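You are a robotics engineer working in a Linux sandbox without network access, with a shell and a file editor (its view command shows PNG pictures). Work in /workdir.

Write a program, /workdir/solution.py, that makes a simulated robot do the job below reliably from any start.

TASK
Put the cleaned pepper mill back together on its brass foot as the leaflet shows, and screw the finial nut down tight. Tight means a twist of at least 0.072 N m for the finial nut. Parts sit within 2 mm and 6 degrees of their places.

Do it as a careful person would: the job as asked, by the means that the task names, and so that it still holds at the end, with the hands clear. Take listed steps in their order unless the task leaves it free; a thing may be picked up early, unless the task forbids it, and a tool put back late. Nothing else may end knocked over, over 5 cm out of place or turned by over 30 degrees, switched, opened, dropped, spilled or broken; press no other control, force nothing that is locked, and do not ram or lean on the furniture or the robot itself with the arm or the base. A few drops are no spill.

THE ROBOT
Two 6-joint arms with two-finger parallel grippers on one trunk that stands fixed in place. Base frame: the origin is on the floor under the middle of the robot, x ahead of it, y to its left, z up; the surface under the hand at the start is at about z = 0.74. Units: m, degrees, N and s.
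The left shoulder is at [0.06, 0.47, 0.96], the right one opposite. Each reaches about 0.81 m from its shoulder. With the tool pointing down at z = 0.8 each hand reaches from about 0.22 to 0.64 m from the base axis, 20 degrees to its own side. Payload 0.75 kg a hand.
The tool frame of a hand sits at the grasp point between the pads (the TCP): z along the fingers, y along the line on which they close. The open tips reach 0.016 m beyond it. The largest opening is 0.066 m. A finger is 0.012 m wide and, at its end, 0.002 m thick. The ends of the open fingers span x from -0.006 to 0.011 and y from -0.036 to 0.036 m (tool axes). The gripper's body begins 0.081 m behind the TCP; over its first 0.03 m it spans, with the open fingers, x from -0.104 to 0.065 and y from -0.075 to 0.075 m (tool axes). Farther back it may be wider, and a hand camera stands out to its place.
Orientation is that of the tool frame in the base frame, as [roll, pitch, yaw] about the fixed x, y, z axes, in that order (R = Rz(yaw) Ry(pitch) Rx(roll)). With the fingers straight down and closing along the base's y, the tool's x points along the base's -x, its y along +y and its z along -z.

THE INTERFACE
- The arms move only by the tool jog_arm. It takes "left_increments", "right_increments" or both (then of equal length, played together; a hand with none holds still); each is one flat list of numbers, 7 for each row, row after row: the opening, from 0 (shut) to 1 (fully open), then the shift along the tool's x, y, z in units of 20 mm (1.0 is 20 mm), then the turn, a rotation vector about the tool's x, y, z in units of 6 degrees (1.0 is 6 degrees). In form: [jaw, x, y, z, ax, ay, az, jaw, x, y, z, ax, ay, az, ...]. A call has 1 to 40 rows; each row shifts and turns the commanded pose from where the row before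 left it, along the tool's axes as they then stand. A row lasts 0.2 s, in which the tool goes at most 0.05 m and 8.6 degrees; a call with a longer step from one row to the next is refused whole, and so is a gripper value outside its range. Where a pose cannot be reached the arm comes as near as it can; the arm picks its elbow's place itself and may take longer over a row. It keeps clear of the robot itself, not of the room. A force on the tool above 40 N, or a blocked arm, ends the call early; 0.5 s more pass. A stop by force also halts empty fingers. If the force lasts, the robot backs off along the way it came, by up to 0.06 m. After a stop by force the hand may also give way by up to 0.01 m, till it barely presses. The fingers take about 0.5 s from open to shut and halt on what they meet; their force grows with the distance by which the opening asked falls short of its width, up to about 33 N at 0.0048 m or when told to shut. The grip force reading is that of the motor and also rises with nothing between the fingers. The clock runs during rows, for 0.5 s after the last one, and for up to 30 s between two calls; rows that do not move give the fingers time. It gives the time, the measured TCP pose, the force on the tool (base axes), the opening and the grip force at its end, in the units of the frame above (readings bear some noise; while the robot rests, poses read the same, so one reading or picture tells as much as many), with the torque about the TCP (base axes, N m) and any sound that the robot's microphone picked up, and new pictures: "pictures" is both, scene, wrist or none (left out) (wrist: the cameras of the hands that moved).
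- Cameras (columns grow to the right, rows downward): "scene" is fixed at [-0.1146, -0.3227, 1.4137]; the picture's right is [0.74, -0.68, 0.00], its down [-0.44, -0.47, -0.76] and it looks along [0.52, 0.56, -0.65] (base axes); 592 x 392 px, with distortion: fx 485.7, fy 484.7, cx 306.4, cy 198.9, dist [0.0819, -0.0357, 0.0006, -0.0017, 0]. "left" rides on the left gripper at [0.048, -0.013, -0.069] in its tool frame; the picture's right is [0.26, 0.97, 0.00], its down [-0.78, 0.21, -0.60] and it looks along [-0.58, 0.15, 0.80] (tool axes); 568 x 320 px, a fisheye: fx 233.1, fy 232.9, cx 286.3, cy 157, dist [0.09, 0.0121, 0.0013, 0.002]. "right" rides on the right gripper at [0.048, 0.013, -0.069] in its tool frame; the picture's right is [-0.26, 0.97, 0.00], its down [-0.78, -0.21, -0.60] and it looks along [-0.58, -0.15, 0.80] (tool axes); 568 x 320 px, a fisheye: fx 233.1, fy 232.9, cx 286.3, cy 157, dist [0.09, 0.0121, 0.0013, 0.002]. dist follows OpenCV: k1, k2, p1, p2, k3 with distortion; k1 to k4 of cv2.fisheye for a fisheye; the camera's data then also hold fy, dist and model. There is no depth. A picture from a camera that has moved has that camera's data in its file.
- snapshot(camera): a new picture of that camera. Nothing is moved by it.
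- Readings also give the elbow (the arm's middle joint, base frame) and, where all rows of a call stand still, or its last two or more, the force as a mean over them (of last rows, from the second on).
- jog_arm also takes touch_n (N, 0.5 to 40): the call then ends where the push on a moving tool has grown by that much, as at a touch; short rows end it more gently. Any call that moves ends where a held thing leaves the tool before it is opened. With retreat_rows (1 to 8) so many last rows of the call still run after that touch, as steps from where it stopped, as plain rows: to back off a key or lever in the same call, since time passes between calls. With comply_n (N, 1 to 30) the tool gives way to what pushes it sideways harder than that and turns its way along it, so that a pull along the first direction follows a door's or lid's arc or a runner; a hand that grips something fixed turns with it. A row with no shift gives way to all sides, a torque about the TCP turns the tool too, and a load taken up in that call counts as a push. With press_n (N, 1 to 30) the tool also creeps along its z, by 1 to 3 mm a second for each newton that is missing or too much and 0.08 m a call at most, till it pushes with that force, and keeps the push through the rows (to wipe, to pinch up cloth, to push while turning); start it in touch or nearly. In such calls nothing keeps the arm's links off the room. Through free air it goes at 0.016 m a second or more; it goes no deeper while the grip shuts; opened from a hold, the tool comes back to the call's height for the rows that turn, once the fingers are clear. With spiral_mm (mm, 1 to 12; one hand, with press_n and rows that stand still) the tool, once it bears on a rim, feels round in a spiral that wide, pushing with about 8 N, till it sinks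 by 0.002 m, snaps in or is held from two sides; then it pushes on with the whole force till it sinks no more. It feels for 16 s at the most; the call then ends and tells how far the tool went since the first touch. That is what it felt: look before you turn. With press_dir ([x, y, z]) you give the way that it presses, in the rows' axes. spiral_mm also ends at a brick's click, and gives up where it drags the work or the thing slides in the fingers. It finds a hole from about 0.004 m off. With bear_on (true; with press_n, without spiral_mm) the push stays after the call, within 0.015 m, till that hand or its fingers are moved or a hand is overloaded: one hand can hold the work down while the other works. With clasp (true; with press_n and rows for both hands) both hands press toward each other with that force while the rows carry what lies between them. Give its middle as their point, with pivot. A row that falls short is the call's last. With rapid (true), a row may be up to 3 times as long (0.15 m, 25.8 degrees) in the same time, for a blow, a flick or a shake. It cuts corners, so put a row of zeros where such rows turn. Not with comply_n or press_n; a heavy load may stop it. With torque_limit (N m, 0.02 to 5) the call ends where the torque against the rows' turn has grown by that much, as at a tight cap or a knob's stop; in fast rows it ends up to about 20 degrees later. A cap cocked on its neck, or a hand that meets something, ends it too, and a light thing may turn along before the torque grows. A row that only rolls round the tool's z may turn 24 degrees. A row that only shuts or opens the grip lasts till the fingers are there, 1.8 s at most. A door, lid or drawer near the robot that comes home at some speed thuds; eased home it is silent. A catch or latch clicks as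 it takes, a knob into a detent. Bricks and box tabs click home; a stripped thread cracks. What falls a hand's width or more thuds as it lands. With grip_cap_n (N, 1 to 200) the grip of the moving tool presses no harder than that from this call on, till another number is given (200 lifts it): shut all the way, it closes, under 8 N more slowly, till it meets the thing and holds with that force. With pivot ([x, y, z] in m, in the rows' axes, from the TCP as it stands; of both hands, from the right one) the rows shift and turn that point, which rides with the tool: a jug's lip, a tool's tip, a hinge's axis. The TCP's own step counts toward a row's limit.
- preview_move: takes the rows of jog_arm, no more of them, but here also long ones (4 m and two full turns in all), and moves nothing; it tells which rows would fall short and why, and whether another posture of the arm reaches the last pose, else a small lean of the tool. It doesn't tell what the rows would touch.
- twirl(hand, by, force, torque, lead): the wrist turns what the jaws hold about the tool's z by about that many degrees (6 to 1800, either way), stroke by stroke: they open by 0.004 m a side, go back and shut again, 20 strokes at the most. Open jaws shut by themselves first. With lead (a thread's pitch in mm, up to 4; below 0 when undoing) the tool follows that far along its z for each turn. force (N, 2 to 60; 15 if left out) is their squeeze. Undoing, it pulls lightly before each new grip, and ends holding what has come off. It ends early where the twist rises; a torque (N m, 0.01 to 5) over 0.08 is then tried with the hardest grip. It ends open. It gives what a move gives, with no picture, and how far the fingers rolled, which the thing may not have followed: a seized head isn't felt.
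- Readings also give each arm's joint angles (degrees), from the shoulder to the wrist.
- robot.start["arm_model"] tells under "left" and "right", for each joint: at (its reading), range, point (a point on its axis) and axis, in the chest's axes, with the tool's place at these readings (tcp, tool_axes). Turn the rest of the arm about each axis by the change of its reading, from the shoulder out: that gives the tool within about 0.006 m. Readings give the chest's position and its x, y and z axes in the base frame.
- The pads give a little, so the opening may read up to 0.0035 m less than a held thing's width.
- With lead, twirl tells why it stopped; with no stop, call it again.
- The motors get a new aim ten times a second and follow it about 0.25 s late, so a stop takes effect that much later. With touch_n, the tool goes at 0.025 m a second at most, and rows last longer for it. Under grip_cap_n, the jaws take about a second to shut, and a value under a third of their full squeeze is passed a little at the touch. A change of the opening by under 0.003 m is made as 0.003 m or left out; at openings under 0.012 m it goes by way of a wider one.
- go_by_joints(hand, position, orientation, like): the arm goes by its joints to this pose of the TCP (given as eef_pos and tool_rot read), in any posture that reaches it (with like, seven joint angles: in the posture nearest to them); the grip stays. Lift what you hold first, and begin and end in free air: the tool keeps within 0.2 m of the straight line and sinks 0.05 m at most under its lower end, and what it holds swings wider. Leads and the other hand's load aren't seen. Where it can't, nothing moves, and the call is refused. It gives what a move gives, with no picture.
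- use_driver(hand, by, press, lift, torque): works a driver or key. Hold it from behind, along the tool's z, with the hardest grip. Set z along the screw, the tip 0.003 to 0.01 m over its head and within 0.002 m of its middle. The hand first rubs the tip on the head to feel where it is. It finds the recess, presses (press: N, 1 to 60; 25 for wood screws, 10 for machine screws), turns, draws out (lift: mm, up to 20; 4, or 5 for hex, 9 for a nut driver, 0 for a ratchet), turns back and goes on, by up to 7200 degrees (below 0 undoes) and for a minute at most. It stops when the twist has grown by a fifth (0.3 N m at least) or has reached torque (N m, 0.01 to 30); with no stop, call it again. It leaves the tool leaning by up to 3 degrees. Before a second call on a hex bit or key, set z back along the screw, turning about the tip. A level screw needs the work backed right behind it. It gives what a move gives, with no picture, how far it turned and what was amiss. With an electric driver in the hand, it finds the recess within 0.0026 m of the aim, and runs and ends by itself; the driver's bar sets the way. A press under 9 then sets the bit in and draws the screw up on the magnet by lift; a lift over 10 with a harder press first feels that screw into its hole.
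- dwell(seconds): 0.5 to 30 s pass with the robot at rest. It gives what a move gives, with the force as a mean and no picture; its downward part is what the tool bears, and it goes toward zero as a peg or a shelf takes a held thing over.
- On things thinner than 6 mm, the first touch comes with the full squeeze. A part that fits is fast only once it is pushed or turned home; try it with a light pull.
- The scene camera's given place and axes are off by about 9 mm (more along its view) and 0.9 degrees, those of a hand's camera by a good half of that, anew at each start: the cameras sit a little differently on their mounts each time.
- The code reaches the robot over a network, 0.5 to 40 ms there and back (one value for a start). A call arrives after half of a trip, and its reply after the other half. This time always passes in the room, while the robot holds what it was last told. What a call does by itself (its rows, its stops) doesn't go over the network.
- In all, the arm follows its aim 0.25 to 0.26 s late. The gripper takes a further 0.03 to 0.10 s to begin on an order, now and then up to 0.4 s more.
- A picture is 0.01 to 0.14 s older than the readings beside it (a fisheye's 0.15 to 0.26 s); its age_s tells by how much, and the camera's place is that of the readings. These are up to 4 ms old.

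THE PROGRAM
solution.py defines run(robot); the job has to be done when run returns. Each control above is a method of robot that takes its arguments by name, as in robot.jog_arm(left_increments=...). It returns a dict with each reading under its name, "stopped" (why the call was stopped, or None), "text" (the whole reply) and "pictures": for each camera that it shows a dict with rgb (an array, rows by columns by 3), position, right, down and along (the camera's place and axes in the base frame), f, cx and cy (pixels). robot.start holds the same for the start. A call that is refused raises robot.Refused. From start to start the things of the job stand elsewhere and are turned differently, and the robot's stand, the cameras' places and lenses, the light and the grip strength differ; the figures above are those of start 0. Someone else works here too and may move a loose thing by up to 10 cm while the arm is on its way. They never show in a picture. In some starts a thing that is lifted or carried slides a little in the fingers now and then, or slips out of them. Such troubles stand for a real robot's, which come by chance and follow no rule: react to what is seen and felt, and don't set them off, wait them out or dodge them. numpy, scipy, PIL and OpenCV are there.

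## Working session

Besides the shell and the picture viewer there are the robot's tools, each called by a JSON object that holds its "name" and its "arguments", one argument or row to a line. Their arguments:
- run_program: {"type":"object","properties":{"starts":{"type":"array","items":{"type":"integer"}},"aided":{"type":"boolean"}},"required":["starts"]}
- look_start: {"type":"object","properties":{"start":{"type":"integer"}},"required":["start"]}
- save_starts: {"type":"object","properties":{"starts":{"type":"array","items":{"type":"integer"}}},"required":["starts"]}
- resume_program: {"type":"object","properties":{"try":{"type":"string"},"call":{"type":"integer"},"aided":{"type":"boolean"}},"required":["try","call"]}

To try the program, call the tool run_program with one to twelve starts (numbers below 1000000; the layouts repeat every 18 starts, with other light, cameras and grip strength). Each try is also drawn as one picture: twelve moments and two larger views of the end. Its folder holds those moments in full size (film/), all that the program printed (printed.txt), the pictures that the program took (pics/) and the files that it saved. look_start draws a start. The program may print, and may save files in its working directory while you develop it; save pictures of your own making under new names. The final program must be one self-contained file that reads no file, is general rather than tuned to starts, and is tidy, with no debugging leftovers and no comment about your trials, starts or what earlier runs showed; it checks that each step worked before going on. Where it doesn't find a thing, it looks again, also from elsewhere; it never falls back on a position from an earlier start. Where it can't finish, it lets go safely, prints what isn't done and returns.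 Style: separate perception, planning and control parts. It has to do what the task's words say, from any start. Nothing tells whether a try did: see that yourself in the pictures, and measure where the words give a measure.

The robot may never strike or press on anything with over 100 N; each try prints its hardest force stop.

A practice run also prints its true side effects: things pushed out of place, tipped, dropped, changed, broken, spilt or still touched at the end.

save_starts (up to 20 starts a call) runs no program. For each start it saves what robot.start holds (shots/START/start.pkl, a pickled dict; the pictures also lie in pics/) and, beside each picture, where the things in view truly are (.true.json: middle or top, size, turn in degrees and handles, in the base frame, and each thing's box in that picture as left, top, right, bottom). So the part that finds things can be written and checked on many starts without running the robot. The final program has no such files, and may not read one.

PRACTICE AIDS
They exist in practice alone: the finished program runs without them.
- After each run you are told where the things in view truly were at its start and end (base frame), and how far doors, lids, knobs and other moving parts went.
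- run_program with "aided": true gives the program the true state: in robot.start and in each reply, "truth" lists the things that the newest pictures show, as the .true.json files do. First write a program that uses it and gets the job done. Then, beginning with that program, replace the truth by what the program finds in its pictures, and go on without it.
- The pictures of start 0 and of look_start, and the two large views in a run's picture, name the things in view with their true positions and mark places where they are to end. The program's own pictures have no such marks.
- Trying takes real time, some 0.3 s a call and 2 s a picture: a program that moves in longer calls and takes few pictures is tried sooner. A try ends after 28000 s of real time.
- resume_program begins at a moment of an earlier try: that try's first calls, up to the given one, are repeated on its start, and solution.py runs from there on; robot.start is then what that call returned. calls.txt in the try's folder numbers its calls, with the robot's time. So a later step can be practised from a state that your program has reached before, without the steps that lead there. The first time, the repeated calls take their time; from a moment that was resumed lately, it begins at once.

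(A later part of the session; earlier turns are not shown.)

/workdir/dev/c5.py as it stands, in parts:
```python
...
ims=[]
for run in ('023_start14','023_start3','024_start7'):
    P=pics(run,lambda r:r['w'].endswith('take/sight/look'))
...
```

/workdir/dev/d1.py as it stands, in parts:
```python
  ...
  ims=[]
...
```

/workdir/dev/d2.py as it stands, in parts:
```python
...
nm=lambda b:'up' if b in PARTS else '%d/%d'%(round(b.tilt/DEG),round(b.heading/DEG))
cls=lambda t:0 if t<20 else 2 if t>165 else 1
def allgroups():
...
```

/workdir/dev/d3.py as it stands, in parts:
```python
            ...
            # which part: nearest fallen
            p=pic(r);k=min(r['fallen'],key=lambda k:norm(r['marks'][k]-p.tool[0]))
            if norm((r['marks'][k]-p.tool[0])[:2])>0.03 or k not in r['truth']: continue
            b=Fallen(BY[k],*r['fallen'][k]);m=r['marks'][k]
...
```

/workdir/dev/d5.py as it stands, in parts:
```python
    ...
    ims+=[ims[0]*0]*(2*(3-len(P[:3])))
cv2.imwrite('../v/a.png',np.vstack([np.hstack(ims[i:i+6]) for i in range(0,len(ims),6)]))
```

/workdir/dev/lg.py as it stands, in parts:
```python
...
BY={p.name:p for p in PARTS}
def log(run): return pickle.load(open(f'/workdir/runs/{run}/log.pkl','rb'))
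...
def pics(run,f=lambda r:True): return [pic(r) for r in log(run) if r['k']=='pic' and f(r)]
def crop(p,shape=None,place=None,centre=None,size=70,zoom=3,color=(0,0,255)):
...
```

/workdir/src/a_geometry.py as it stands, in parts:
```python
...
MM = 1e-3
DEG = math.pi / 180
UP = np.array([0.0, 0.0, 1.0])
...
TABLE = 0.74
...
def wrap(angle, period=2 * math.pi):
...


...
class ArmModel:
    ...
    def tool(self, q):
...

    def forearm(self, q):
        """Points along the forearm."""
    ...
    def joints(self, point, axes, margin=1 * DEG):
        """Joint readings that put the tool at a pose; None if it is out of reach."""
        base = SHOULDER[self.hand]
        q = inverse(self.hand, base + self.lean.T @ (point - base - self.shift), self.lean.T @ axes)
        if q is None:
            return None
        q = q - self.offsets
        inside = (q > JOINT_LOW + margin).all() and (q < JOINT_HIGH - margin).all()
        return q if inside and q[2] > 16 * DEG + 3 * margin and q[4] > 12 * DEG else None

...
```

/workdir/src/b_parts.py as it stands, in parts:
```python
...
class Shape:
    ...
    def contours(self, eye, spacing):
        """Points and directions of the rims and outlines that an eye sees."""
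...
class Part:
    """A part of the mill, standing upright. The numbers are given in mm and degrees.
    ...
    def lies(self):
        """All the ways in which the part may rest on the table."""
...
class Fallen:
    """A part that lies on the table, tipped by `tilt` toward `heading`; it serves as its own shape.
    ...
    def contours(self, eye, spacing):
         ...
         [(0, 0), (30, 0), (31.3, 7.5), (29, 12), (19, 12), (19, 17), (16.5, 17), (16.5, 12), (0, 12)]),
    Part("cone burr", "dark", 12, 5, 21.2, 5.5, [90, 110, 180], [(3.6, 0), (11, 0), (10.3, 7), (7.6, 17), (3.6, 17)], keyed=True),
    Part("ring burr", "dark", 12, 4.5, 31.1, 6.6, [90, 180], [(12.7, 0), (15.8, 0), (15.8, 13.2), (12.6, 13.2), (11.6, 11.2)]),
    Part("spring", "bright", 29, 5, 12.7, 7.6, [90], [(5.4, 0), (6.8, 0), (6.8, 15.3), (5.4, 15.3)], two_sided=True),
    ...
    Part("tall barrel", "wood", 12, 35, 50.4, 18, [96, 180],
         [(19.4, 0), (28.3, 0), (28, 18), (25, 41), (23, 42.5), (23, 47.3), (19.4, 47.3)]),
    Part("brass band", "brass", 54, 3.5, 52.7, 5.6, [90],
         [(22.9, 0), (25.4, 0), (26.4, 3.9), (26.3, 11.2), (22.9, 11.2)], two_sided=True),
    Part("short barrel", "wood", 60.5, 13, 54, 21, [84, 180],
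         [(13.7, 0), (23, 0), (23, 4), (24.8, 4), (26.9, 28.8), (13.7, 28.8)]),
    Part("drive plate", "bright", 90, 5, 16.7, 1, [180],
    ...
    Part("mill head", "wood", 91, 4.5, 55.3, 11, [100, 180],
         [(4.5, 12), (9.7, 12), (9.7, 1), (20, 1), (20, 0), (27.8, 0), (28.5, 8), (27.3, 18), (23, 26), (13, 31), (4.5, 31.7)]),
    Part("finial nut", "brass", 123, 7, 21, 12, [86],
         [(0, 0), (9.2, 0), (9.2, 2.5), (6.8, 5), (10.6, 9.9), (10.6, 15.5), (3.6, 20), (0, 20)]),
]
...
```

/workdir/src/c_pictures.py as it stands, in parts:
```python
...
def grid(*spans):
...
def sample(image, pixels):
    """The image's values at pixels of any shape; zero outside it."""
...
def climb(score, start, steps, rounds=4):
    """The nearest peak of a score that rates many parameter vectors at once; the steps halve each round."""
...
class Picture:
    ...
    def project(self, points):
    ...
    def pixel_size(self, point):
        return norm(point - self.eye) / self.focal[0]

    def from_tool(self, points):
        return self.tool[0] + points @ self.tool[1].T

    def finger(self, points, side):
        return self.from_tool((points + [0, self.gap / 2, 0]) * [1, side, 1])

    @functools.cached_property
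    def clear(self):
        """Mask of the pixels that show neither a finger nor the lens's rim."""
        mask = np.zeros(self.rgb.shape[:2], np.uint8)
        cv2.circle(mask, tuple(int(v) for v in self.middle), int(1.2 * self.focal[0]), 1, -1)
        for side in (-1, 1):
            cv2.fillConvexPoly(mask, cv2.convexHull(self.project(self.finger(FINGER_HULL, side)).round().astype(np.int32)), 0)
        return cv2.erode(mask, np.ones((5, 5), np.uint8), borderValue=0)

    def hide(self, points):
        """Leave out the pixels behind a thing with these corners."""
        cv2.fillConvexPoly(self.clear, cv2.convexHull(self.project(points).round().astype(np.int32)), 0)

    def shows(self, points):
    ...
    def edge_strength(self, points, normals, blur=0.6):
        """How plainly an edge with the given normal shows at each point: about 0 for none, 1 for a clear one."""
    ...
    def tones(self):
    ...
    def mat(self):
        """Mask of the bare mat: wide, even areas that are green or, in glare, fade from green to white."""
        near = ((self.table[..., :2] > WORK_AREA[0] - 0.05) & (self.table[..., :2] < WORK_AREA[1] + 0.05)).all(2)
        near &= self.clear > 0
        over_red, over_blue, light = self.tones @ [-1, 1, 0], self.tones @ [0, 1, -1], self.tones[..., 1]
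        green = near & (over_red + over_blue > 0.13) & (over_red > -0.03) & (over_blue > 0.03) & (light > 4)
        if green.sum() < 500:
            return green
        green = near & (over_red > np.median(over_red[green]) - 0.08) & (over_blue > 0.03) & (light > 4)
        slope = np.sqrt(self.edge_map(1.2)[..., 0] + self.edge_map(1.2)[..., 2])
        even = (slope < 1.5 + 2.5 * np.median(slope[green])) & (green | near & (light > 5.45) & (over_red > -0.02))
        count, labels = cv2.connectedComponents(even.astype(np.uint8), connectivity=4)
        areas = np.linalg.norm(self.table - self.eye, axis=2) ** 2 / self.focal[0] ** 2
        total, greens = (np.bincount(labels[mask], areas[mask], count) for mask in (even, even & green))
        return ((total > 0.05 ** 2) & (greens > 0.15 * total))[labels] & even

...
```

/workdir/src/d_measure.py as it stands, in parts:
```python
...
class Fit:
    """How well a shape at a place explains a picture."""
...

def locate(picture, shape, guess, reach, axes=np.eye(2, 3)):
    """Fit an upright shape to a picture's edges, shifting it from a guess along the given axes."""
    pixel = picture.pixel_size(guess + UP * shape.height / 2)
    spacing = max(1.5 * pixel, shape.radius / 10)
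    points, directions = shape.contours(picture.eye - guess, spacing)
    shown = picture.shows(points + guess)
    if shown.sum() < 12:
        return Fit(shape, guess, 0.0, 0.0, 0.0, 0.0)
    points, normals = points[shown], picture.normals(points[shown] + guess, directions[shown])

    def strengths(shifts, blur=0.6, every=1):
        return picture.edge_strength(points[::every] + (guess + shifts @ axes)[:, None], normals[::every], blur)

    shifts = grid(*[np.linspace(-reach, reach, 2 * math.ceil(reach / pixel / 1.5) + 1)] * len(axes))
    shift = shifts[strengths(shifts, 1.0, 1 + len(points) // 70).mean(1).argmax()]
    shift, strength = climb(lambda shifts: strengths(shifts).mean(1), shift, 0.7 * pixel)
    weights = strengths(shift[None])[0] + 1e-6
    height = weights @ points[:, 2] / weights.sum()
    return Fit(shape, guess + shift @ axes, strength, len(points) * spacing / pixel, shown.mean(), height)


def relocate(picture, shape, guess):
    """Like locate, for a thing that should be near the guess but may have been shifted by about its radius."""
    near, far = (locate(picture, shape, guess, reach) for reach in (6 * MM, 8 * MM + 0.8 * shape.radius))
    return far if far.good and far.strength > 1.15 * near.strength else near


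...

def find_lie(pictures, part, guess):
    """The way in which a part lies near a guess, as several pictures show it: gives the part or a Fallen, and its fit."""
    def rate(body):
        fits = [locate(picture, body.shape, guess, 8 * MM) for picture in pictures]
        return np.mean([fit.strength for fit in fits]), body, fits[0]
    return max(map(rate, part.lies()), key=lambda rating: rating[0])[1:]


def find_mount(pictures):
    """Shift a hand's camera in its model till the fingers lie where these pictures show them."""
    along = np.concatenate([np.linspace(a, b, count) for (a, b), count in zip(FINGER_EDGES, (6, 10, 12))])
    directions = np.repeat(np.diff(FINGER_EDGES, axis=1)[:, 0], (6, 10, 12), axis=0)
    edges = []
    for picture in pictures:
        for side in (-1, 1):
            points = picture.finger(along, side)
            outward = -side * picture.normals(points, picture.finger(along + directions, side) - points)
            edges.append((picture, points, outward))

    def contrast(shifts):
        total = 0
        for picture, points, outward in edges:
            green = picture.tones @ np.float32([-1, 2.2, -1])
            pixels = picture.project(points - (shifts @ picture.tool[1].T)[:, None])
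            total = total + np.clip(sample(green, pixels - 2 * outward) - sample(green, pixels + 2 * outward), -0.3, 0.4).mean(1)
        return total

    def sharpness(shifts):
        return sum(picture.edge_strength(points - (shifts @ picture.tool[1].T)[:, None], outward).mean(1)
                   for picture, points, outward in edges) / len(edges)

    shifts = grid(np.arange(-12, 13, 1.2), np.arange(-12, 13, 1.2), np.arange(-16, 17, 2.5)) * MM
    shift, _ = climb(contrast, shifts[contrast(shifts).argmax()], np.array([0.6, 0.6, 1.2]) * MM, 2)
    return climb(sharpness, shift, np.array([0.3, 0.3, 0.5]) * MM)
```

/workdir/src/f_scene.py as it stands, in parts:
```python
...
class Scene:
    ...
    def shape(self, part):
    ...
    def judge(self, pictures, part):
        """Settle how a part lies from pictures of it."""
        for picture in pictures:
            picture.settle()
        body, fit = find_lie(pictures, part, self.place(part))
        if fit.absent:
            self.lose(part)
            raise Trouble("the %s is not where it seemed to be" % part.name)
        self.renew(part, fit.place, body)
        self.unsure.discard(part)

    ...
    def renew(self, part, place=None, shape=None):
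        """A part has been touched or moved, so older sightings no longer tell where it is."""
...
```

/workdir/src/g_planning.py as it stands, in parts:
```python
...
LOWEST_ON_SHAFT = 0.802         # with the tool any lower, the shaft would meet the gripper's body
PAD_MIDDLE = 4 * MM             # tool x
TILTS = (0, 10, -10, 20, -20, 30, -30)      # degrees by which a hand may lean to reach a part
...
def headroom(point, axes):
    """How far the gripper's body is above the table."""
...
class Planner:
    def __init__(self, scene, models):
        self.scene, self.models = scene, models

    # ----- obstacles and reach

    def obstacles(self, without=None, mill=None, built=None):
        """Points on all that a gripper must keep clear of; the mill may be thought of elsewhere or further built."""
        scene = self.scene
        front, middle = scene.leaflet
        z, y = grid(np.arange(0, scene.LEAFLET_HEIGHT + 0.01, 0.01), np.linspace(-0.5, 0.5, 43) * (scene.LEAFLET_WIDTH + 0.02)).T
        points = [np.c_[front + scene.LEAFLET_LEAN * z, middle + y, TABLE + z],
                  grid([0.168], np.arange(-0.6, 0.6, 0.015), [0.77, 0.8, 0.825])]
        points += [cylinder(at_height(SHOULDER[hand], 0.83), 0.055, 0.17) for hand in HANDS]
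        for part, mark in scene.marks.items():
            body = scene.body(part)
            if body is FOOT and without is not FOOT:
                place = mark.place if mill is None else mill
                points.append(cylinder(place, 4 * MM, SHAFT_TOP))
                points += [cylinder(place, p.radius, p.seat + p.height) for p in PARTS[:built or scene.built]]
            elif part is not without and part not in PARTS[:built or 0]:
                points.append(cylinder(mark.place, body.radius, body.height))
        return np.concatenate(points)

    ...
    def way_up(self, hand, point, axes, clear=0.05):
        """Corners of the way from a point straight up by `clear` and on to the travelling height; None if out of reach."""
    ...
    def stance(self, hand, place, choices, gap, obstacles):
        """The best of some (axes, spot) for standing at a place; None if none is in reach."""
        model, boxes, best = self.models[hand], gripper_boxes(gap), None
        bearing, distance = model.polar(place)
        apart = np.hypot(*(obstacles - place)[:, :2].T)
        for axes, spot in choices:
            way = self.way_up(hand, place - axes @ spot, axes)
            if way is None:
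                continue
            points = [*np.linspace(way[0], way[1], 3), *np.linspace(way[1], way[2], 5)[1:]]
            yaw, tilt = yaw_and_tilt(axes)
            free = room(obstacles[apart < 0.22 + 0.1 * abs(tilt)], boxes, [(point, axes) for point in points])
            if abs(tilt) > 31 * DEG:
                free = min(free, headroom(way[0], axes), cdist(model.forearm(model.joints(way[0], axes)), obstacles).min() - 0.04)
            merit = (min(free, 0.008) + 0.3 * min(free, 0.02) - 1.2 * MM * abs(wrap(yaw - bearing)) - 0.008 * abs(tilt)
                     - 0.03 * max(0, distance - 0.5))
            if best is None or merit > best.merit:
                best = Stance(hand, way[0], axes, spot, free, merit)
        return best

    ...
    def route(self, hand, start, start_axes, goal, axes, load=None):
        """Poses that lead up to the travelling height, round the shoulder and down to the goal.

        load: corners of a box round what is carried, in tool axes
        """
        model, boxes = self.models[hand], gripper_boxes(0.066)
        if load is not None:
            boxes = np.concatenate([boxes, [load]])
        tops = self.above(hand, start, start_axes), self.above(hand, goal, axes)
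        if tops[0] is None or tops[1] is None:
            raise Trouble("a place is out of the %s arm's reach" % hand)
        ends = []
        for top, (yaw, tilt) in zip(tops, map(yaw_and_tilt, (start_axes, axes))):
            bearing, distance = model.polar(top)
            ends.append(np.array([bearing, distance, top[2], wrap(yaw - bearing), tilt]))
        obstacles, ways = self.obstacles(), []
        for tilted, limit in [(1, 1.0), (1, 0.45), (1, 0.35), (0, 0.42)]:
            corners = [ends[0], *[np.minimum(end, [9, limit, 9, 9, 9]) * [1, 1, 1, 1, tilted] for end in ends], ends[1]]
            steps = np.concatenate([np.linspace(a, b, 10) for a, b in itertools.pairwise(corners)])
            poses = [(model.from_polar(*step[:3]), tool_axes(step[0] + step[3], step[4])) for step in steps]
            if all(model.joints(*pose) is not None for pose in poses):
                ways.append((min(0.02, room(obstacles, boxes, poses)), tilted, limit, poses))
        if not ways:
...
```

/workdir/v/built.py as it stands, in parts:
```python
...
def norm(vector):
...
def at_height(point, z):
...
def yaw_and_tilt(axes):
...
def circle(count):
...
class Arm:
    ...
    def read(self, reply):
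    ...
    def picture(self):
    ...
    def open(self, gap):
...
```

```bash
cd /workdir/dev; python - <<'E'
s=open('../src/b_parts.py').read()
s=s.replace("[(0, 0), (9.2, 0), (9.2, 2.5), (6.8, 5), (10.6, 9.9), (10.6, 15.5), (3.6, 20), (0, 20)]","[(0, 8), (2.6, 8), (2.6, 0), (8.6, 0), (8.6, 2.3), (6.5, 4.5), (10.7, 7.3), (10.7, 16), (4.3, 20), (0, 20)]")
open('../src/b_parts.py','w').write(s)

s=open('../src/d_measure.py').read()
a=s.index('def locate(picture');b=s.index('def relocate')
s=s[:a]+'''class Outline:
    """The contours of a shape near a place, to be laid over a picture."""

    def __init__(self, picture, shape, place):
        self.picture, self.pixel = picture, picture.pixel_size(place + UP * shape.height / 2)
        self.spacing = max(1.5 * self.pixel, shape.radius / 10)
        points, directions = shape.contours(picture.eye - place, self.spacing)
        pixels, shown = picture.project(points + place), picture.shows(points + place)
        hull = cv2.convexHull(pixels.astype(np.float32))
        normals = picture.normals(points[shown] + place, directions[shown])
        self.points, self.share = points[shown] + place, shown.mean()
        self.outward = normals * np.sign(((pixels[shown] - pixels.mean(0)) * normals).sum(1))[:, None]
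        self.outermost = np.array([cv2.pointPolygonTest(hull, tuple(pixel), True) < 0.8 for pixel in pixels[shown]], bool)

    def edges(self, shifts, blur=0.6, every=1):
        return self.picture.edge_strength(self.points[::every] + shifts[:, None], self.outward[::every], blur)

    def rate(self, shifts, rough=False, by_colour=False):
        """How well the contours fit at each shift; by_colour: it also counts that all parts are redder than the mat."""
        every = 1 + rough * (len(self.points) // 70)
        rating = self.edges(shifts, 1.0 if rough else 0.6, every).mean(1)
        if by_colour and self.outermost.any():
            pixels = self.picture.project(self.points[self.outermost][::every] + shifts[:, None])
            inside, outside = (sample(self.picture.redness, pixels + step * self.outward[self.outermost][::every]) for step in (-1.5, 1.5))
            rating = rating + 0.3 * np.clip((inside - outside) / 0.08, -1, 1).mean(1)
        return rating


def best_shift(outlines, reach, axes=np.eye(2, 3), by_colour=False):
    """The one shift along the given axes at which some outlines fit best, and their mean rating there."""
    def rate(shifts, rough=False):
        return np.mean([outline.rate(shifts @ axes, rough, by_colour) for outline in outlines], axis=0)

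    pixel = outlines[0].pixel
    shifts = grid(*[np.linspace(-reach, reach, 2 * math.ceil(reach / pixel / 1.5) + 1)] * len(axes))
    shift, rating = climb(rate, shifts[rate(shifts, rough=True).argmax()], 0.7 * pixel)
    return shift @ axes, rating


def locate(picture, shape, guess, reach, axes=np.eye(2, 3)):
    """Fit a shape to a picture, shifting it from a guess along the given axes."""
    outline = Outline(picture, shape, guess)
    if len(outline.points) < 12:
        return Fit(shape, guess, 0.0, 0.0, 0.0, 0.0)
    shift, strength = best_shift([outline], reach, axes, by_colour=isinstance(shape, Fallen))
    height = np.average(outline.points[:, 2] - guess[2], weights=outline.edges(shift[None])[0] + 1e-6)
    return Fit(shape, guess + shift, strength, len(outline.points) * outline.spacing / outline.pixel, outline.share, height)


'''+s[b:]
a=s.index('def find_lie');b=s.index('def find_mount')
s=s[:a]+'''def find_lie(pictures, part, guess):
    """How a part lies near a guess, as several pictures show it: gives a rating, the part or a Fallen, and its place."""
    def rate(body, guess, reach):
        outlines = [outline for outline in (Outline(picture, body.shape, guess) for picture in pictures) if outline.share > 0.3]
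        shift, rating = best_shift(outlines, reach, by_colour=True) if outlines else (0, 0)
        return rating + 0.1 * (body is not part and not body.inverted), body, guess + shift

    best = max((rate(body, guess, 6 * MM + part.radius / 3) for body in part.lies()), key=lambda lie: lie[0])
    _, body, place = best
    if body is part or body.inverted:
        return best
    turned = [Fallen(part, body.tilt, body.heading + turn * DEG) for turn in range(-9, 10, 3)]
    return max((rate(body, place, 2 * MM) for body in turned), key=lambda lie: lie[0])


'''+s[b:]
open('../src/d_measure.py','w').write(s)
s=open('../src/c_pictures.py').read()
s=s.replace('''    @functools.cached_property
    def table(self):''','''    @functools.cached_property
    def redness(self):
        return self.tones[..., 0] - self.tones[..., 1]

    @functools.cached_property
    def table(self):''')
s=s.replace("over_red, over_blue, light = self.tones @ [-1, 1, 0],","over_red, over_blue, light = -self.redness,")
open('../src/c_pictures.py','w').write(s)
s=open('../src/f_scene.py').read()
s=s.replace('''        body, fit = find_lie(pictures, part, self.place(part))
        if fit.absent:''','''        rating, body, place = find_lie(pictures, part, self.place(part))
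        if rating < 0.5:''').replace("self.renew(part, fit.place, body)","self.renew(part, place, body)")
open('../src/f_scene.py','w').write(s)
E
cat > d7.py <<'E'
from d2 import *
n=0;out=[]
for run,part,P,t in allgroups():
    if sys.argv[1:] and part.name not in sys.argv[1:]: continue
    g=at_height(P[-1].r['marks'].get(part.name,t['centre']) if run>'024' else t['centre'],TABLE);t0=time.time()
    r,b,pl=find_lie(P,part,g)
    tc=cls(t['tilt']) if not(part.two_sided and t['tilt']>165) else 0
    ok=cls(0 if b is part else b.tilt/DEG)==tc
    out.append('%s%s %s %.2f'%('' if ok else '!!',part.name[:7],nm(b),r))
print('; '.join(sorted(out)),time.time()-t0)
E
time python d7.py
```

```text
!!ring bu up 0.96; !!ring bu up 1.02; brass b 90/117 1.14; brass b 90/129 1.16; brass b 90/66 1.14; brass b 90/69 1.18; brass b up 1.08; brass b up 1.19; cone bu 110/180 0.73; cone bu 110/33 0.88; cone bu 180/0 0.89; cone bu 90/102 0.77; cone bu up 0.74; cone bu up 0.91; drive p 180/0 1.05; drive p 180/0 1.39; drive p up 1.05; drive p up 1.08; drive p up 1.12; finial  86/126 1.01; finial  86/177 0.92; finial  86/216 1.05; finial  86/231 0.83; finial  86/279 0.92; finial  86/57 0.91; finial  86/9 1.06; finial  up 0.81; finial  up 0.88; finial  up 0.93; mill he 180/0 0.75; mill he 180/0 0.80; mill he 180/0 0.84; mill he 180/0 0.86; mill he 180/0 0.93; mill he up 1.06; ring bu 180/0 1.05; ring bu 90/15 0.83; ring bu 90/264 0.80; ring bu 90/84 0.90; ring bu 90/96 0.79; ring bu up 1.17; shaft g 90/75 1.15; shaft g 90/78 1.10; shaft g 90/78 1.22; shaft g up 1.25; shaft g up 1.40; shaft g up 1.51; shaft g up 1.66; short b 84/147 0.87; short b 84/156 1.04; short b 84/189 0.94; short b 84/258 0.95; short b 84/282 1.11; short b up 0.89; short b up 0.95; short b up 0.95; short b up 1.00; spring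 90/105 0.51; spring 90/165 0.74; spring 90/57 0.71; spring 90/63 0.86; spring 90/96 0.67; spring up 0.85; spring up 0.87; tall ba 96/231 0.91; tall ba 96/234 0.97; tall ba 96/66 1.12; tall ba up 0.96; tall ba up 0.97; tall ba up 1.00 0.29615187644958496
real	0m39.989s
user	0m40.085s
sys	0m0.132s
```

```bash
cd /workdir/dev; cat > d8.py <<'E'
from d2 import *
R=BY['ring burr'];ims=[]
def add(p,t):
    f=locate(p,R.shape,at_height(p.r['marks'].get(R.name,t['centre']),TABLE),10*MM)
    c=f.place+UP*0.008;s=int(0.021/p.pixel_size(c))
    p.rgb=(255*(p.rgb/255/np.median(p.rgb[60:200,200:360])*255*0.7).clip(0,1)**0.5).astype(np.uint8)
    ims.append(cv2.putText(cv2.resize(crop(p,centre=c,size=s,zoom=6),(240,240),interpolation=cv2.INTER_AREA),str(t['tilt']),(3,14),0,0.5,(0,0,255)))
for run in ['023_start14','028_start10','028_start9','027_start3']:
    for p in pics(run,lambda r:R.name in r['truth'] and r['truth'][R.name]['tilt'] in (0,180) and r['held']!=R.name):
        t=p.r['truth'][R.name];c=np.array(t['centre'])
        if norm(p.eye-c)<0.165 and p.shows(c+circle(8)@np.eye(2,3)*0.016).all() and p.gap>0.04: add(p,t)
print(len(ims));ims=ims[:25]
while len(ims)%5: ims.append(ims[0]*0)
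cv2.imwrite('../v/a.png',np.vstack([np.hstack(ims[i:i+5]) for i in range(0,len(ims),5)]))
E
python d8.py
```

```text
26
```

View /workdir/v/a.png

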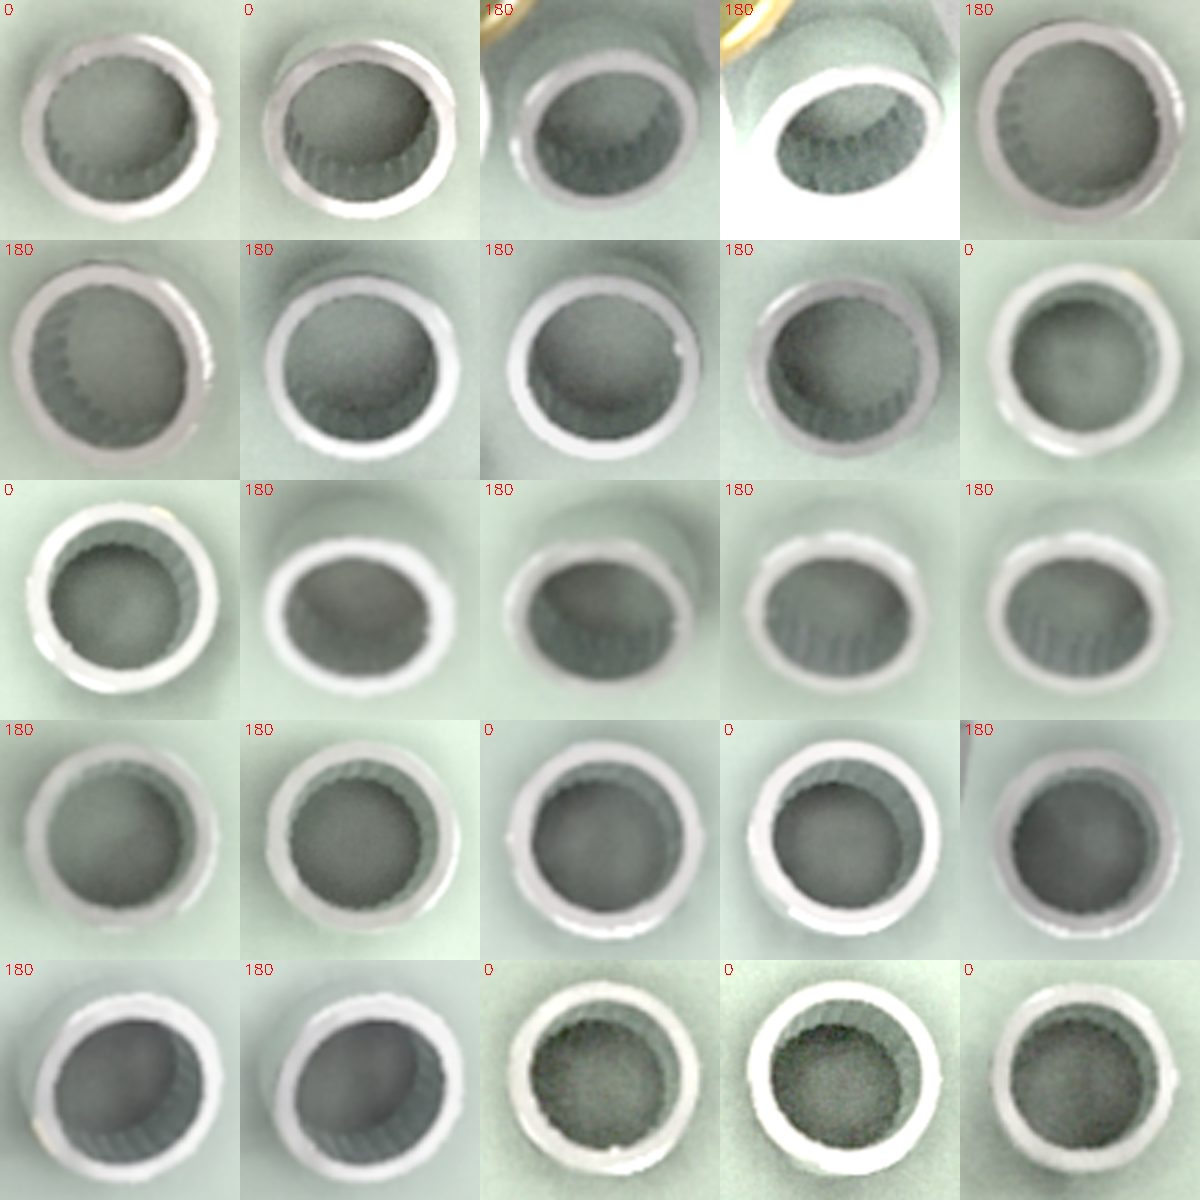

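```bash
cd /workdir/dev; python - <<'E'
s=open('../src/b_parts.py').read()
s=s.replace('''6.6, [90, 180], [(12.7, 0), (15.8, 0), (15.8, 13.2), (12.6, 13.2), (11.6, 11.2)]),''','''6.6, [90], [(12.5, 0), (15.8, 0), (15.8, 13.2), (12.5, 13.2)], two_sided=True),''')
open('../src/b_parts.py','w').write(s)
E
for r in 028_start0 028_start15 028_start6 028_start9; do echo $r; grep -v examine ../runs/$r/trace.txt | tail -n 30 | grep -B3 -E "reach|not where" ; done; python - <<'E'
from lg import *
for run,t0,t1 in (('028_start0',465,480),('028_start15',675,700),('028_start6',385,405)):
    print(run)
    for r in log(run):
        if r['k']=='move' and t0<r['t']<t1: print('  ',r['w'],'t%.1f'%r['t'],(r['pose'][0]*1e3).round(),np.degrees(yaw_and_tilt(r['pose'][1])).round(),np.degrees(r['q']).round(),r['held'])
E
grep -n "meet the robot" -r ../runs/028_start0/calls.txt | cut -c1-600
```

```text
028_start0
028_start15
028_start6
028_start9
028_start0
   set_down t469.9 [310. 336. 959.] [33. 55.] [ 65.  -8. 137. -61.  71. 123.] shaft guide
   set_down t472.6 [308. 336. 823.] [32. 55.] [ 65.  19. 143. -75.  58. 155.] shaft guide
   set_down/line t474.1 [308. 338. 783.] [32. 55.] [ 65.  29. 142. -80.  55. 165.] shaft guide
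   set_down/sink t475.1 [307. 339. 778.] [32. 55.] [ 65.  30. 142. -81.  55. 166.] shaft guide
   recover/relax t476.0 [307. 339. 778.] [32. 55.] [ 65.  30. 142. -81.  55. 166.] shaft guide
028_start15
   take t679.7 [432. 201. 960.] [134. -25.] [ 34.   7. 104.   4.  45. 163.] None
   take t682.3 [435. 204. 819.] [135. -25.] [ 34.  22. 114.  11.  21. 156.] None
   take/line t684.0 [428. 200. 786.] [135. -25.] [ 35.  26. 115.  15.  15. 152.] None
   take/close_on/trim t685.1 [431. 201. 784.] [135. -26.] [ 35.  27. 115.  13.  14. 153.] None
   take/close_on/trim t686.0 [434. 202. 785.] [135. -26.] [ 35.  27. 115.  12.  13. 154.] None
   recover/relax t686.9 [433. 202. 785.] [135. -26.] [ 35.  27. 115.  12.  13. 154.] None
   recover/open t687.8 [433. 202. 785.] [135. -26.] [ 35.  27. 115.  12.  13. 154.] None
   recover t692.1 [432. 201. 962.] [134. -26.] [ 35.   7. 105.   3.  43. 164.] None
028_start6
   take/close_on/trim t385.5 [379. 204. 770.] [135. -12.] [ 39.  26. 116.   4.  26. 168.] None
   take/close_on/sink t386.9 [379. 205. 759.] [135. -12.] [ 39.  28. 116.   4.  24. 168.] None
   take/close_on/sink t387.8 [379. 203. 758.] [135. -13.] [ 39.  28. 116.   5.  23. 167.] None
   take/close_on/trim t388.8 [378. 205. 757.] [135. -12.] [ 39.  28. 116.   5.  24. 167.] None
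   take/close_on/trim t389.7 [379. 205. 758.] [135. -12.] [ 39.  28. 116.   4.  24. 168.] None
   take/close_on/trim t390.6 [379. 205. 758.] [135. -12.] [ 39.  28. 116.   4.  24. 168.] None
   take/close_on/trim t391.6 [380. 203. 758.] [135. -13.] [ 39.  28. 116.   5.  23. 167.] None
   take/close_on/grip t393.1 [380. 203. 758.] [135. -13.] [ 39.  28. 116.   5.  23. 167.] None
   take/lift/line t395.2 [381. 203. 809.] [135. -13.] [ 39.  21. 115.   3.  31. 169.] finial nut
   recover/relax t396.2 [382. 203. 809.] [135. -13.] [ 39.  21. 115.   3.  31. 169.] finial nut
   recover t400.1 [382. 204. 959.] [135. -13.] [ 39.   6. 103.   1.  58. 172.] finial nut
   let_go/relax t402.2 [383. 203. 961.] [135. -13.] [ 39.   6. 103.   2.  58. 172.] None
   let_go/open t403.6 [383. 204. 961.] [135. -13.] [ 39.   6. 103.   1.  58. 171.] None
```

```bash
cd /workdir/dev; python - <<'E'
s=open('../src/a_geometry.py').read()
s=s.replace("q[4] > 12 * DEG else","q[4] > 11 * DEG + 3 * margin else")
open('../src/a_geometry.py','w').write(s)
s=open('../src/g_planning.py').read()
s=s.replace('''        self.scene, self.models = scene, models
''','''        self.scene, self.models = scene, models
        self.failures = []      # stances that have been tried in vain
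''')
s=s.replace('''            way = self.way_up(hand, place - axes @ spot, axes)
            if way is None:
                continue
            points = [*np.linspace(way[0], way[1], 3), *np.linspace(way[1], way[2], 5)[1:]]
            yaw, tilt = yaw_and_tilt(axes)
''','''            way, (yaw, tilt) = self.way_up(hand, place - axes @ spot, axes), yaw_and_tilt(axes)
            if way is None or abs(wrap(yaw - bearing)) > 167 * DEG:
                continue
            points = [*np.linspace(way[0], way[1], 3), *np.linspace(way[1], way[2], 5)[1:]]
''')
s=s.replace('''                free = min(free, headroom(way[0], axes), cdist(model.forearm(model.joints(way[0], axes)), obstacles).min() - 0.04)
            merit = (min(free, 0.008) + 0.3 * min(free, 0.02) - 1.2 * MM * abs(wrap(yaw - bearing)) - 0.008 * abs(tilt)
                     - 0.03 * max(0, distance - 0.5))
''','''                forearm = model.forearm(model.joints(way[0], axes))
                free = min(free, headroom(way[0], axes), cdist(forearm, obstacles).min() - 0.04, forearm[0, 0] - TRUNK - 0.04)
            failed = sum(norm(s.point - way[0]) < 0.02 and norm(s.axes - axes) < 0.4 for s in self.failures)
            merit = (min(free, 0.008) + 0.3 * min(free, 0.02) - 1.2 * MM * abs(wrap(yaw - bearing)) - 0.008 * abs(tilt)
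                     - 0.03 * max(0, distance - 0.5) - 0.004 * failed)
''')
s=s.replace("grid([0.168], np","grid([TRUNK], np")
s=s.replace("PAD_MIDDLE = 4 * MM ","TRUNK = 0.168                   # x of the robot's front\nPAD_MIDDLE = 4 * MM ")
s=s.replace('''            if all(model.joints(*pose) is not None for pose in poses):
''','''            path = [model.joints(*pose) for pose in poses]
            if all(q is not None for q in path) and np.abs(np.diff(path, axis=0)).max() < 90 * DEG:
''')
open('../src/g_planning.py','w').write(s)
s=open('d3.py').read()
s=s.replace("key=lambda k:norm(r['marks'][k]-p.tool[0]))","key=lambda k:norm(r['marks'].get(k,UP)-p.tool[0]))").replace("if norm((r['marks'][k]","if norm((r['marks'].get(k,UP)")
open('d3.py','w').write(s)
E
python d3.py
```

```text
027_start3 tall barrel 96 near 0.57 6.4 far 0.67 10.3 share 1.00 ['take/line'] truth off [-7.4   4.53]
027_start3 tall barrel 96 near 0.55 5.3 far 0.55 5.3 share 0.94 ['take/close_on/sink'] truth off [-7.4   4.53]
028_start0 spring 90 near 0.63 7.5 far 0.63 7.5 share 1.00 ['recover/relax'] truth off [-1.94 -4.18]
028_start0 tall barrel 96 near 0.71 4.1 far 0.71 4.1 share 1.00 ['take/line'] truth off [6.53 1.87]
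028_start0 tall barrel 96 near 0.62 4.3 far 0.62 4.3 share 1.00 ['take/close_on/trim'] truth off [6.53 1.87]
028_start10 cone burr 90 near 0.59 4.4 far 0.59 4.4 share 1.00 ['take/line'] truth off [6.17 0.  ]
028_start10 cone burr 90 near 0.63 4.0 far 0.63 4.0 share 1.00 ['take/close_on/sink'] truth off [6.17 0.  ]
028_start10 spring 90 near 0.60 5.1 far 0.60 5.1 share 1.00 ['take/line'] truth off [6.55 0.11]
028_start12 spring 90 near 0.72 4.1 far 0.72 4.1 share 1.00 ['take/line'] truth off [-6.01  2.51]
028_start12 spring 90 near 0.53 5.8 far 0.53 5.8 share 1.00 ['take/close_on/trim'] truth off [-4.54 -1.63]
028_start15 mill head 180 near 0.84 4.8 far 0.84 4.8 share 1.00 ['take/line'] truth off [0. 0.]
028_start6 mill head 180 near 0.85 4.0 far 0.85 4.0 share 1.00 ['take/line'] truth off [ 2.42 -1.74]
028_start9 ring burr 180 near 1.09 6.6 far 1.09 6.6 share 1.00 ['take/line'] truth off [0. 0.]
028_start9 ring burr 180 near 0.03 7.4 far 0.03 7.4 share 1.00 ['recover/relax'] truth off [ 3.96 96.98]
028_start9 brass band 90 near 0.63 5.4 far 0.63 5.4 share 1.00 ['recover/relax'] truth off [-3.67  5.11]
```

View /workdir/v/a.png

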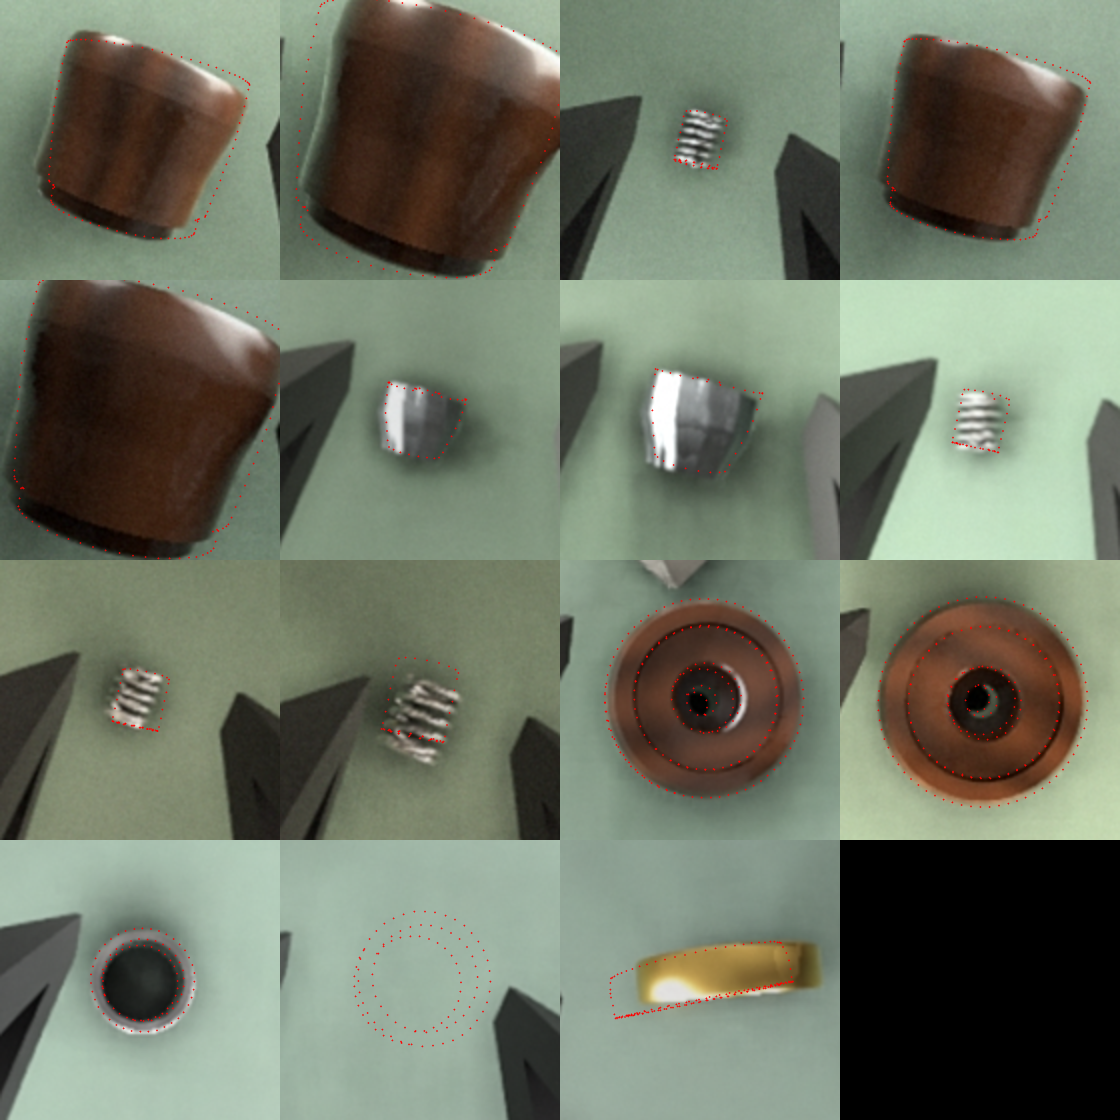

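```bash
cd /workdir/dev; cat > d9.py <<'E'
from d2 import *
def refine(name,mk,x,steps=(0.8,0.5,0.3)):
    part0=BY[name];D=[]
    for run,part,P,t in allgroups():
        if part is not part0: continue
        g=at_height(P[-1].r['marks'].get(part.name,t['centre']) if run>'024' else t['centre'],TABLE)
        r,b,pl=find_lie(P,part,g);D.append([P,t['tilt'],None if b is part else b.heading,pl])
    def sc(x,upd=False):
        n=Part('n','brass',123,7,21,12,[86],mk(x));tot=[]
        for d in D:
            P,tilt,h,g=d
            b=n.shape if h is None else Fallen(n,tilt*DEG,h)
            v=[]
            for p in P:
                o=Outline(p,b,g);v.append(best_shift([o],1*MM,by_colour=h is not None)[1]*(len(o.points)*o.spacing/o.pixel/200)**0.15)
            tot.append(np.mean(v))
        return np.mean(tot)
    x=np.array(x,float);best=sc(x);print(name,len(D),best)
    for step in steps:
        for i in range(len(x)):
            for s in (step,-step):
                y=x.copy();y[i]+=s;v=sc(y)
                if v>best: x,best=y,v;break
    print([tuple(round(float(v),1) for v in q) for q in mk(x)],best,flush=True)
S=(1.2,1.2,0.8,0.5,0.5,0.3)
refine('tall barrel',lambda x:[(x[0],0),(x[1],0),(x[2],x[3]),(x[4],x[5]),(x[6],x[7]),(x[8],x[9]),(x[10],x[9]),(x[10],x[11]),(x[0],x[11])],[19.4,26.5,28,10,26.3,22,24.6,32,25,42,23,47.3],S)
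refine('cone burr',lambda x:[(3.6,0),(x[0],0),(x[1],x[2]),(x[3],x[4]),(3.6,x[4])],[10.6,10.8,7,7.4,17],S)
refine('short barrel',lambda x:[(x[0],0),(x[1],0),(x[1],x[2]),(x[3],x[2]),(x[4],x[5]),(x[6],x[7]),(x[8],x[9]),(x[0],x[9])],[13.7,23,4,24.8,25.5,14,27,23,26.9,28.8],S)
refine('mill head',lambda x:[(4.5,12),(x[0],12),(x[0],1),(x[1],1),(x[1],0),(x[2],0),(x[3],x[4]),(x[5],x[6]),(x[7],x[8]),(x[9],x[10]),(4.5,x[11])],[9.7,20,27.4,28,8,27,18,23,26,13,31,31.7],S)
refine('brass band',lambda x:[(x[0],0),(x[1],0),(x[2],x[3]),(x[2],x[4]-x[3]),(x[1],x[4]),(x[0],x[4])],[22.9,26,26.4,2,11.2],S)
refine('ring burr',lambda x:[(x[0],0),(x[1],0),(x[1],x[2]),(x[0],x[2])],[12.5,15.8,13.2],S)
E
time python d9.py
```

```text
tall barrel 6 1.005145062266308
[(19.4, 0.0), (27.7, 0.0), (28.0, 10.7), (25.9, 21.3), (24.6, 31.7), (25.5, 41.5), (20.6, 41.5), (20.6, 47.6), (19.4, 47.6)] 1.1364339115736748
cone burr 6 0.8018567944891904
[(3.6, 0.0), (11.1, 0.0), (10.3, 8.7), (7.4, 17.0), (3.6, 17.0)] 0.8125347088498031
short barrel 9 0.9764027305239118
[(13.7, 0.0), (21.8, 0.0), (21.8, 4.5), (25.3, 4.5), (24.8, 16.2), (27.0, 22.2), (26.9, 28.8), (13.7, 28.8)] 1.0116443944186833
mill head 6 1.075988694119103
[(4.5, 12.0), (10.0, 12.0), (10.0, 1.0), (21.5, 1.0), (21.5, 0.0), (26.2, 0.0), (28.5, 3.5), (27.0, 18.0), (21.7, 26.8), (13.0, 31.1), (4.5, 30.4)] 1.2196818601171704
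brass band 6 1.166896858861578
[(23.2, 0.0), (26.0, 0.0), (26.4, 0.8), (26.4, 10.7), (26.0, 11.5), (23.2, 11.5)] 1.1803630883888756
ring burr 8 0.9061058022579976
[(12.5, 0.0), (15.3, 0.0), (15.3, 13.7), (12.5, 13.7)] 0.9200458091806656
real	1m14.747s
user	1m14.624s
sys	0m0.340s
```

```bash
cd /workdir/dev; python - <<'E'
s=open('../src/b_parts.py').read()
s=s.replace("[(19.4, 0), (28.3, 0), (28, 18), (25, 41), (23, 42.5), (23, 47.3), (19.4, 47.3)]","[(19.4, 0), (27.7, 0), (28.1, 10.7), (25.9, 21.3), (24.6, 31.7), (25.3, 41.5), (23, 41.7), (23, 47.4), (19.4, 47.4)]")
s=s.replace("[(13.7, 0), (23, 0), (23, 4), (24.8, 4), (26.9, 28.8), (13.7, 28.8)]","[(13.7, 0), (22.6, 0), (22.6, 4.3), (25.1, 4.3), (24.9, 16), (27, 22.5), (26.9, 28.8), (13.7, 28.8)]")
s=s.replace("[(4.5, 12), (9.7, 12), (9.7, 1), (20, 1), (20, 0), (27.8, 0), (28.5, 8), (27.3, 18), (23, 26), (13, 31), (4.5, 31.7)]","[(4.5, 12), (10, 12), (10, 1), (21, 1), (21, 0), (26.8, 0), (28.4, 4), (27.1, 18), (22.3, 26.4), (13, 31), (4.5, 31.5)]")
s=s.replace("[(22.9, 0), (25.4, 0), (26.4, 3.9), (26.3, 11.2), (22.9, 11.2)]","[(23, 0), (26.3, 0), (26.3, 11.3), (23, 11.3)]")
s=s.replace("(10.3, 7), (7.6, 17)","(10.4, 8), (7.5, 17)")
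s=s.replace("[(12.5, 0), (15.8, 0), (15.8, 13.2), (12.5, 13.2)]","[(12.5, 0), (15.7, 0), (15.7, 13.4), (12.5, 13.4)]")
open('../src/b_parts.py','w').write(s)
E
cat > e1.py <<'E'
from lg import *
src=open('../bak/src_025/b_parts.py').read();O={};exec(src,O);OLD={p.name:p for p in O['PARTS']}
R={}
for run in ['024_start1','024_start5','024_start7','025_start27','025_start28']:
    for p in pics(run,lambda r:not r['held'] and r['marks'])[::2]:
        for k,m in p.r['marks'].items():
            if k=='mill foot' or p.pixel_size(m)>1.6*MM: continue
            a,b=locate(p,OLD[k].shape,m,4*MM),locate(p,BY[k].shape,m,4*MM)
            if a.share>0.9 and a.strength>0.4: R.setdefault(k,[]).append((a.strength,b.strength,norm(a.place-b.place)*1e3,norm(a.place-m)*1e3,norm(b.place-m)*1e3))
for k,v in R.items(): print(k,len(v),np.mean(v,0),np.percentile(v,5,axis=0)[:2])
E
python e1.py; cat c3.py | head -30
```

```text
from lg import *
R={};Q={}
def rise2(picture, place, count):
    part, (*below, last) = PARTS[count - 1], mill_shape(count).outlines
    place, shape = locate(picture, Shape(below, [last]), place, 4 * MM).place, Shape([last], below)
    fits = [locate(picture, shape, place + UP * lift, 4 * MM, UP[None])
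            for lift in np.arange(0, SHAFT_TOP + 4 * MM - part.seat, 6 * MM)]
    best = max(fits, key=lambda fit: fit.strength * (1.15 if fit is fits[0] else 1))
    return '%5.1f(%.2f)'%((best.place - place)[2]*1e3,best.strength)
for run in sys.argv[1:]:
    P=pics(run,lambda r:r['w'].endswith('inspect/look'))
    for p in P[1::2]:
        n=p.r['built']
        R.setdefault(PARTS[n-1].name,[]).append(rise2(p,p.r['marks']['mill foot'],n))
        if n<11: Q.setdefault(PARTS[n].name,[]).append(rise2(p,p.r['marks']['mill foot'],n+1))
for k,v in R.items(): print(k.ljust(13),*v);print('  absent'.ljust(13),*Q.get(k,[]))Traceback (most recent call last):
  File "/workdir/dev/e1.py", line 5, in <module>
    for p in pics(run,lambda r:not r['held'] and r['marks'])[::2]:
             ~~~~^^^^^^^^^^^^^^^^^^^^^^^^^^^^^^^^^^^^^^^^^^^
  File "/workdir/dev/lg.py", line 10, in pics
    def pics(run,f=lambda r:True): return [pic(r) for r in log(run) if r['k']=='pic' and f(r)]
                                                           ~~~^^^^^
  File "/workdir/dev/lg.py", line 6, in log
    def log(run): return pickle.load(open(f'/workdir/runs/{run}/log.pkl','rb'))
                                     ~~~~^^^^^^^^^^^^^^^^^^^^^^^^^^^^^^^^^^^^^
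FileNotFoundError: [Errno 2] No such file or directory: '/workdir/runs/025_start27/log.pkl'
```

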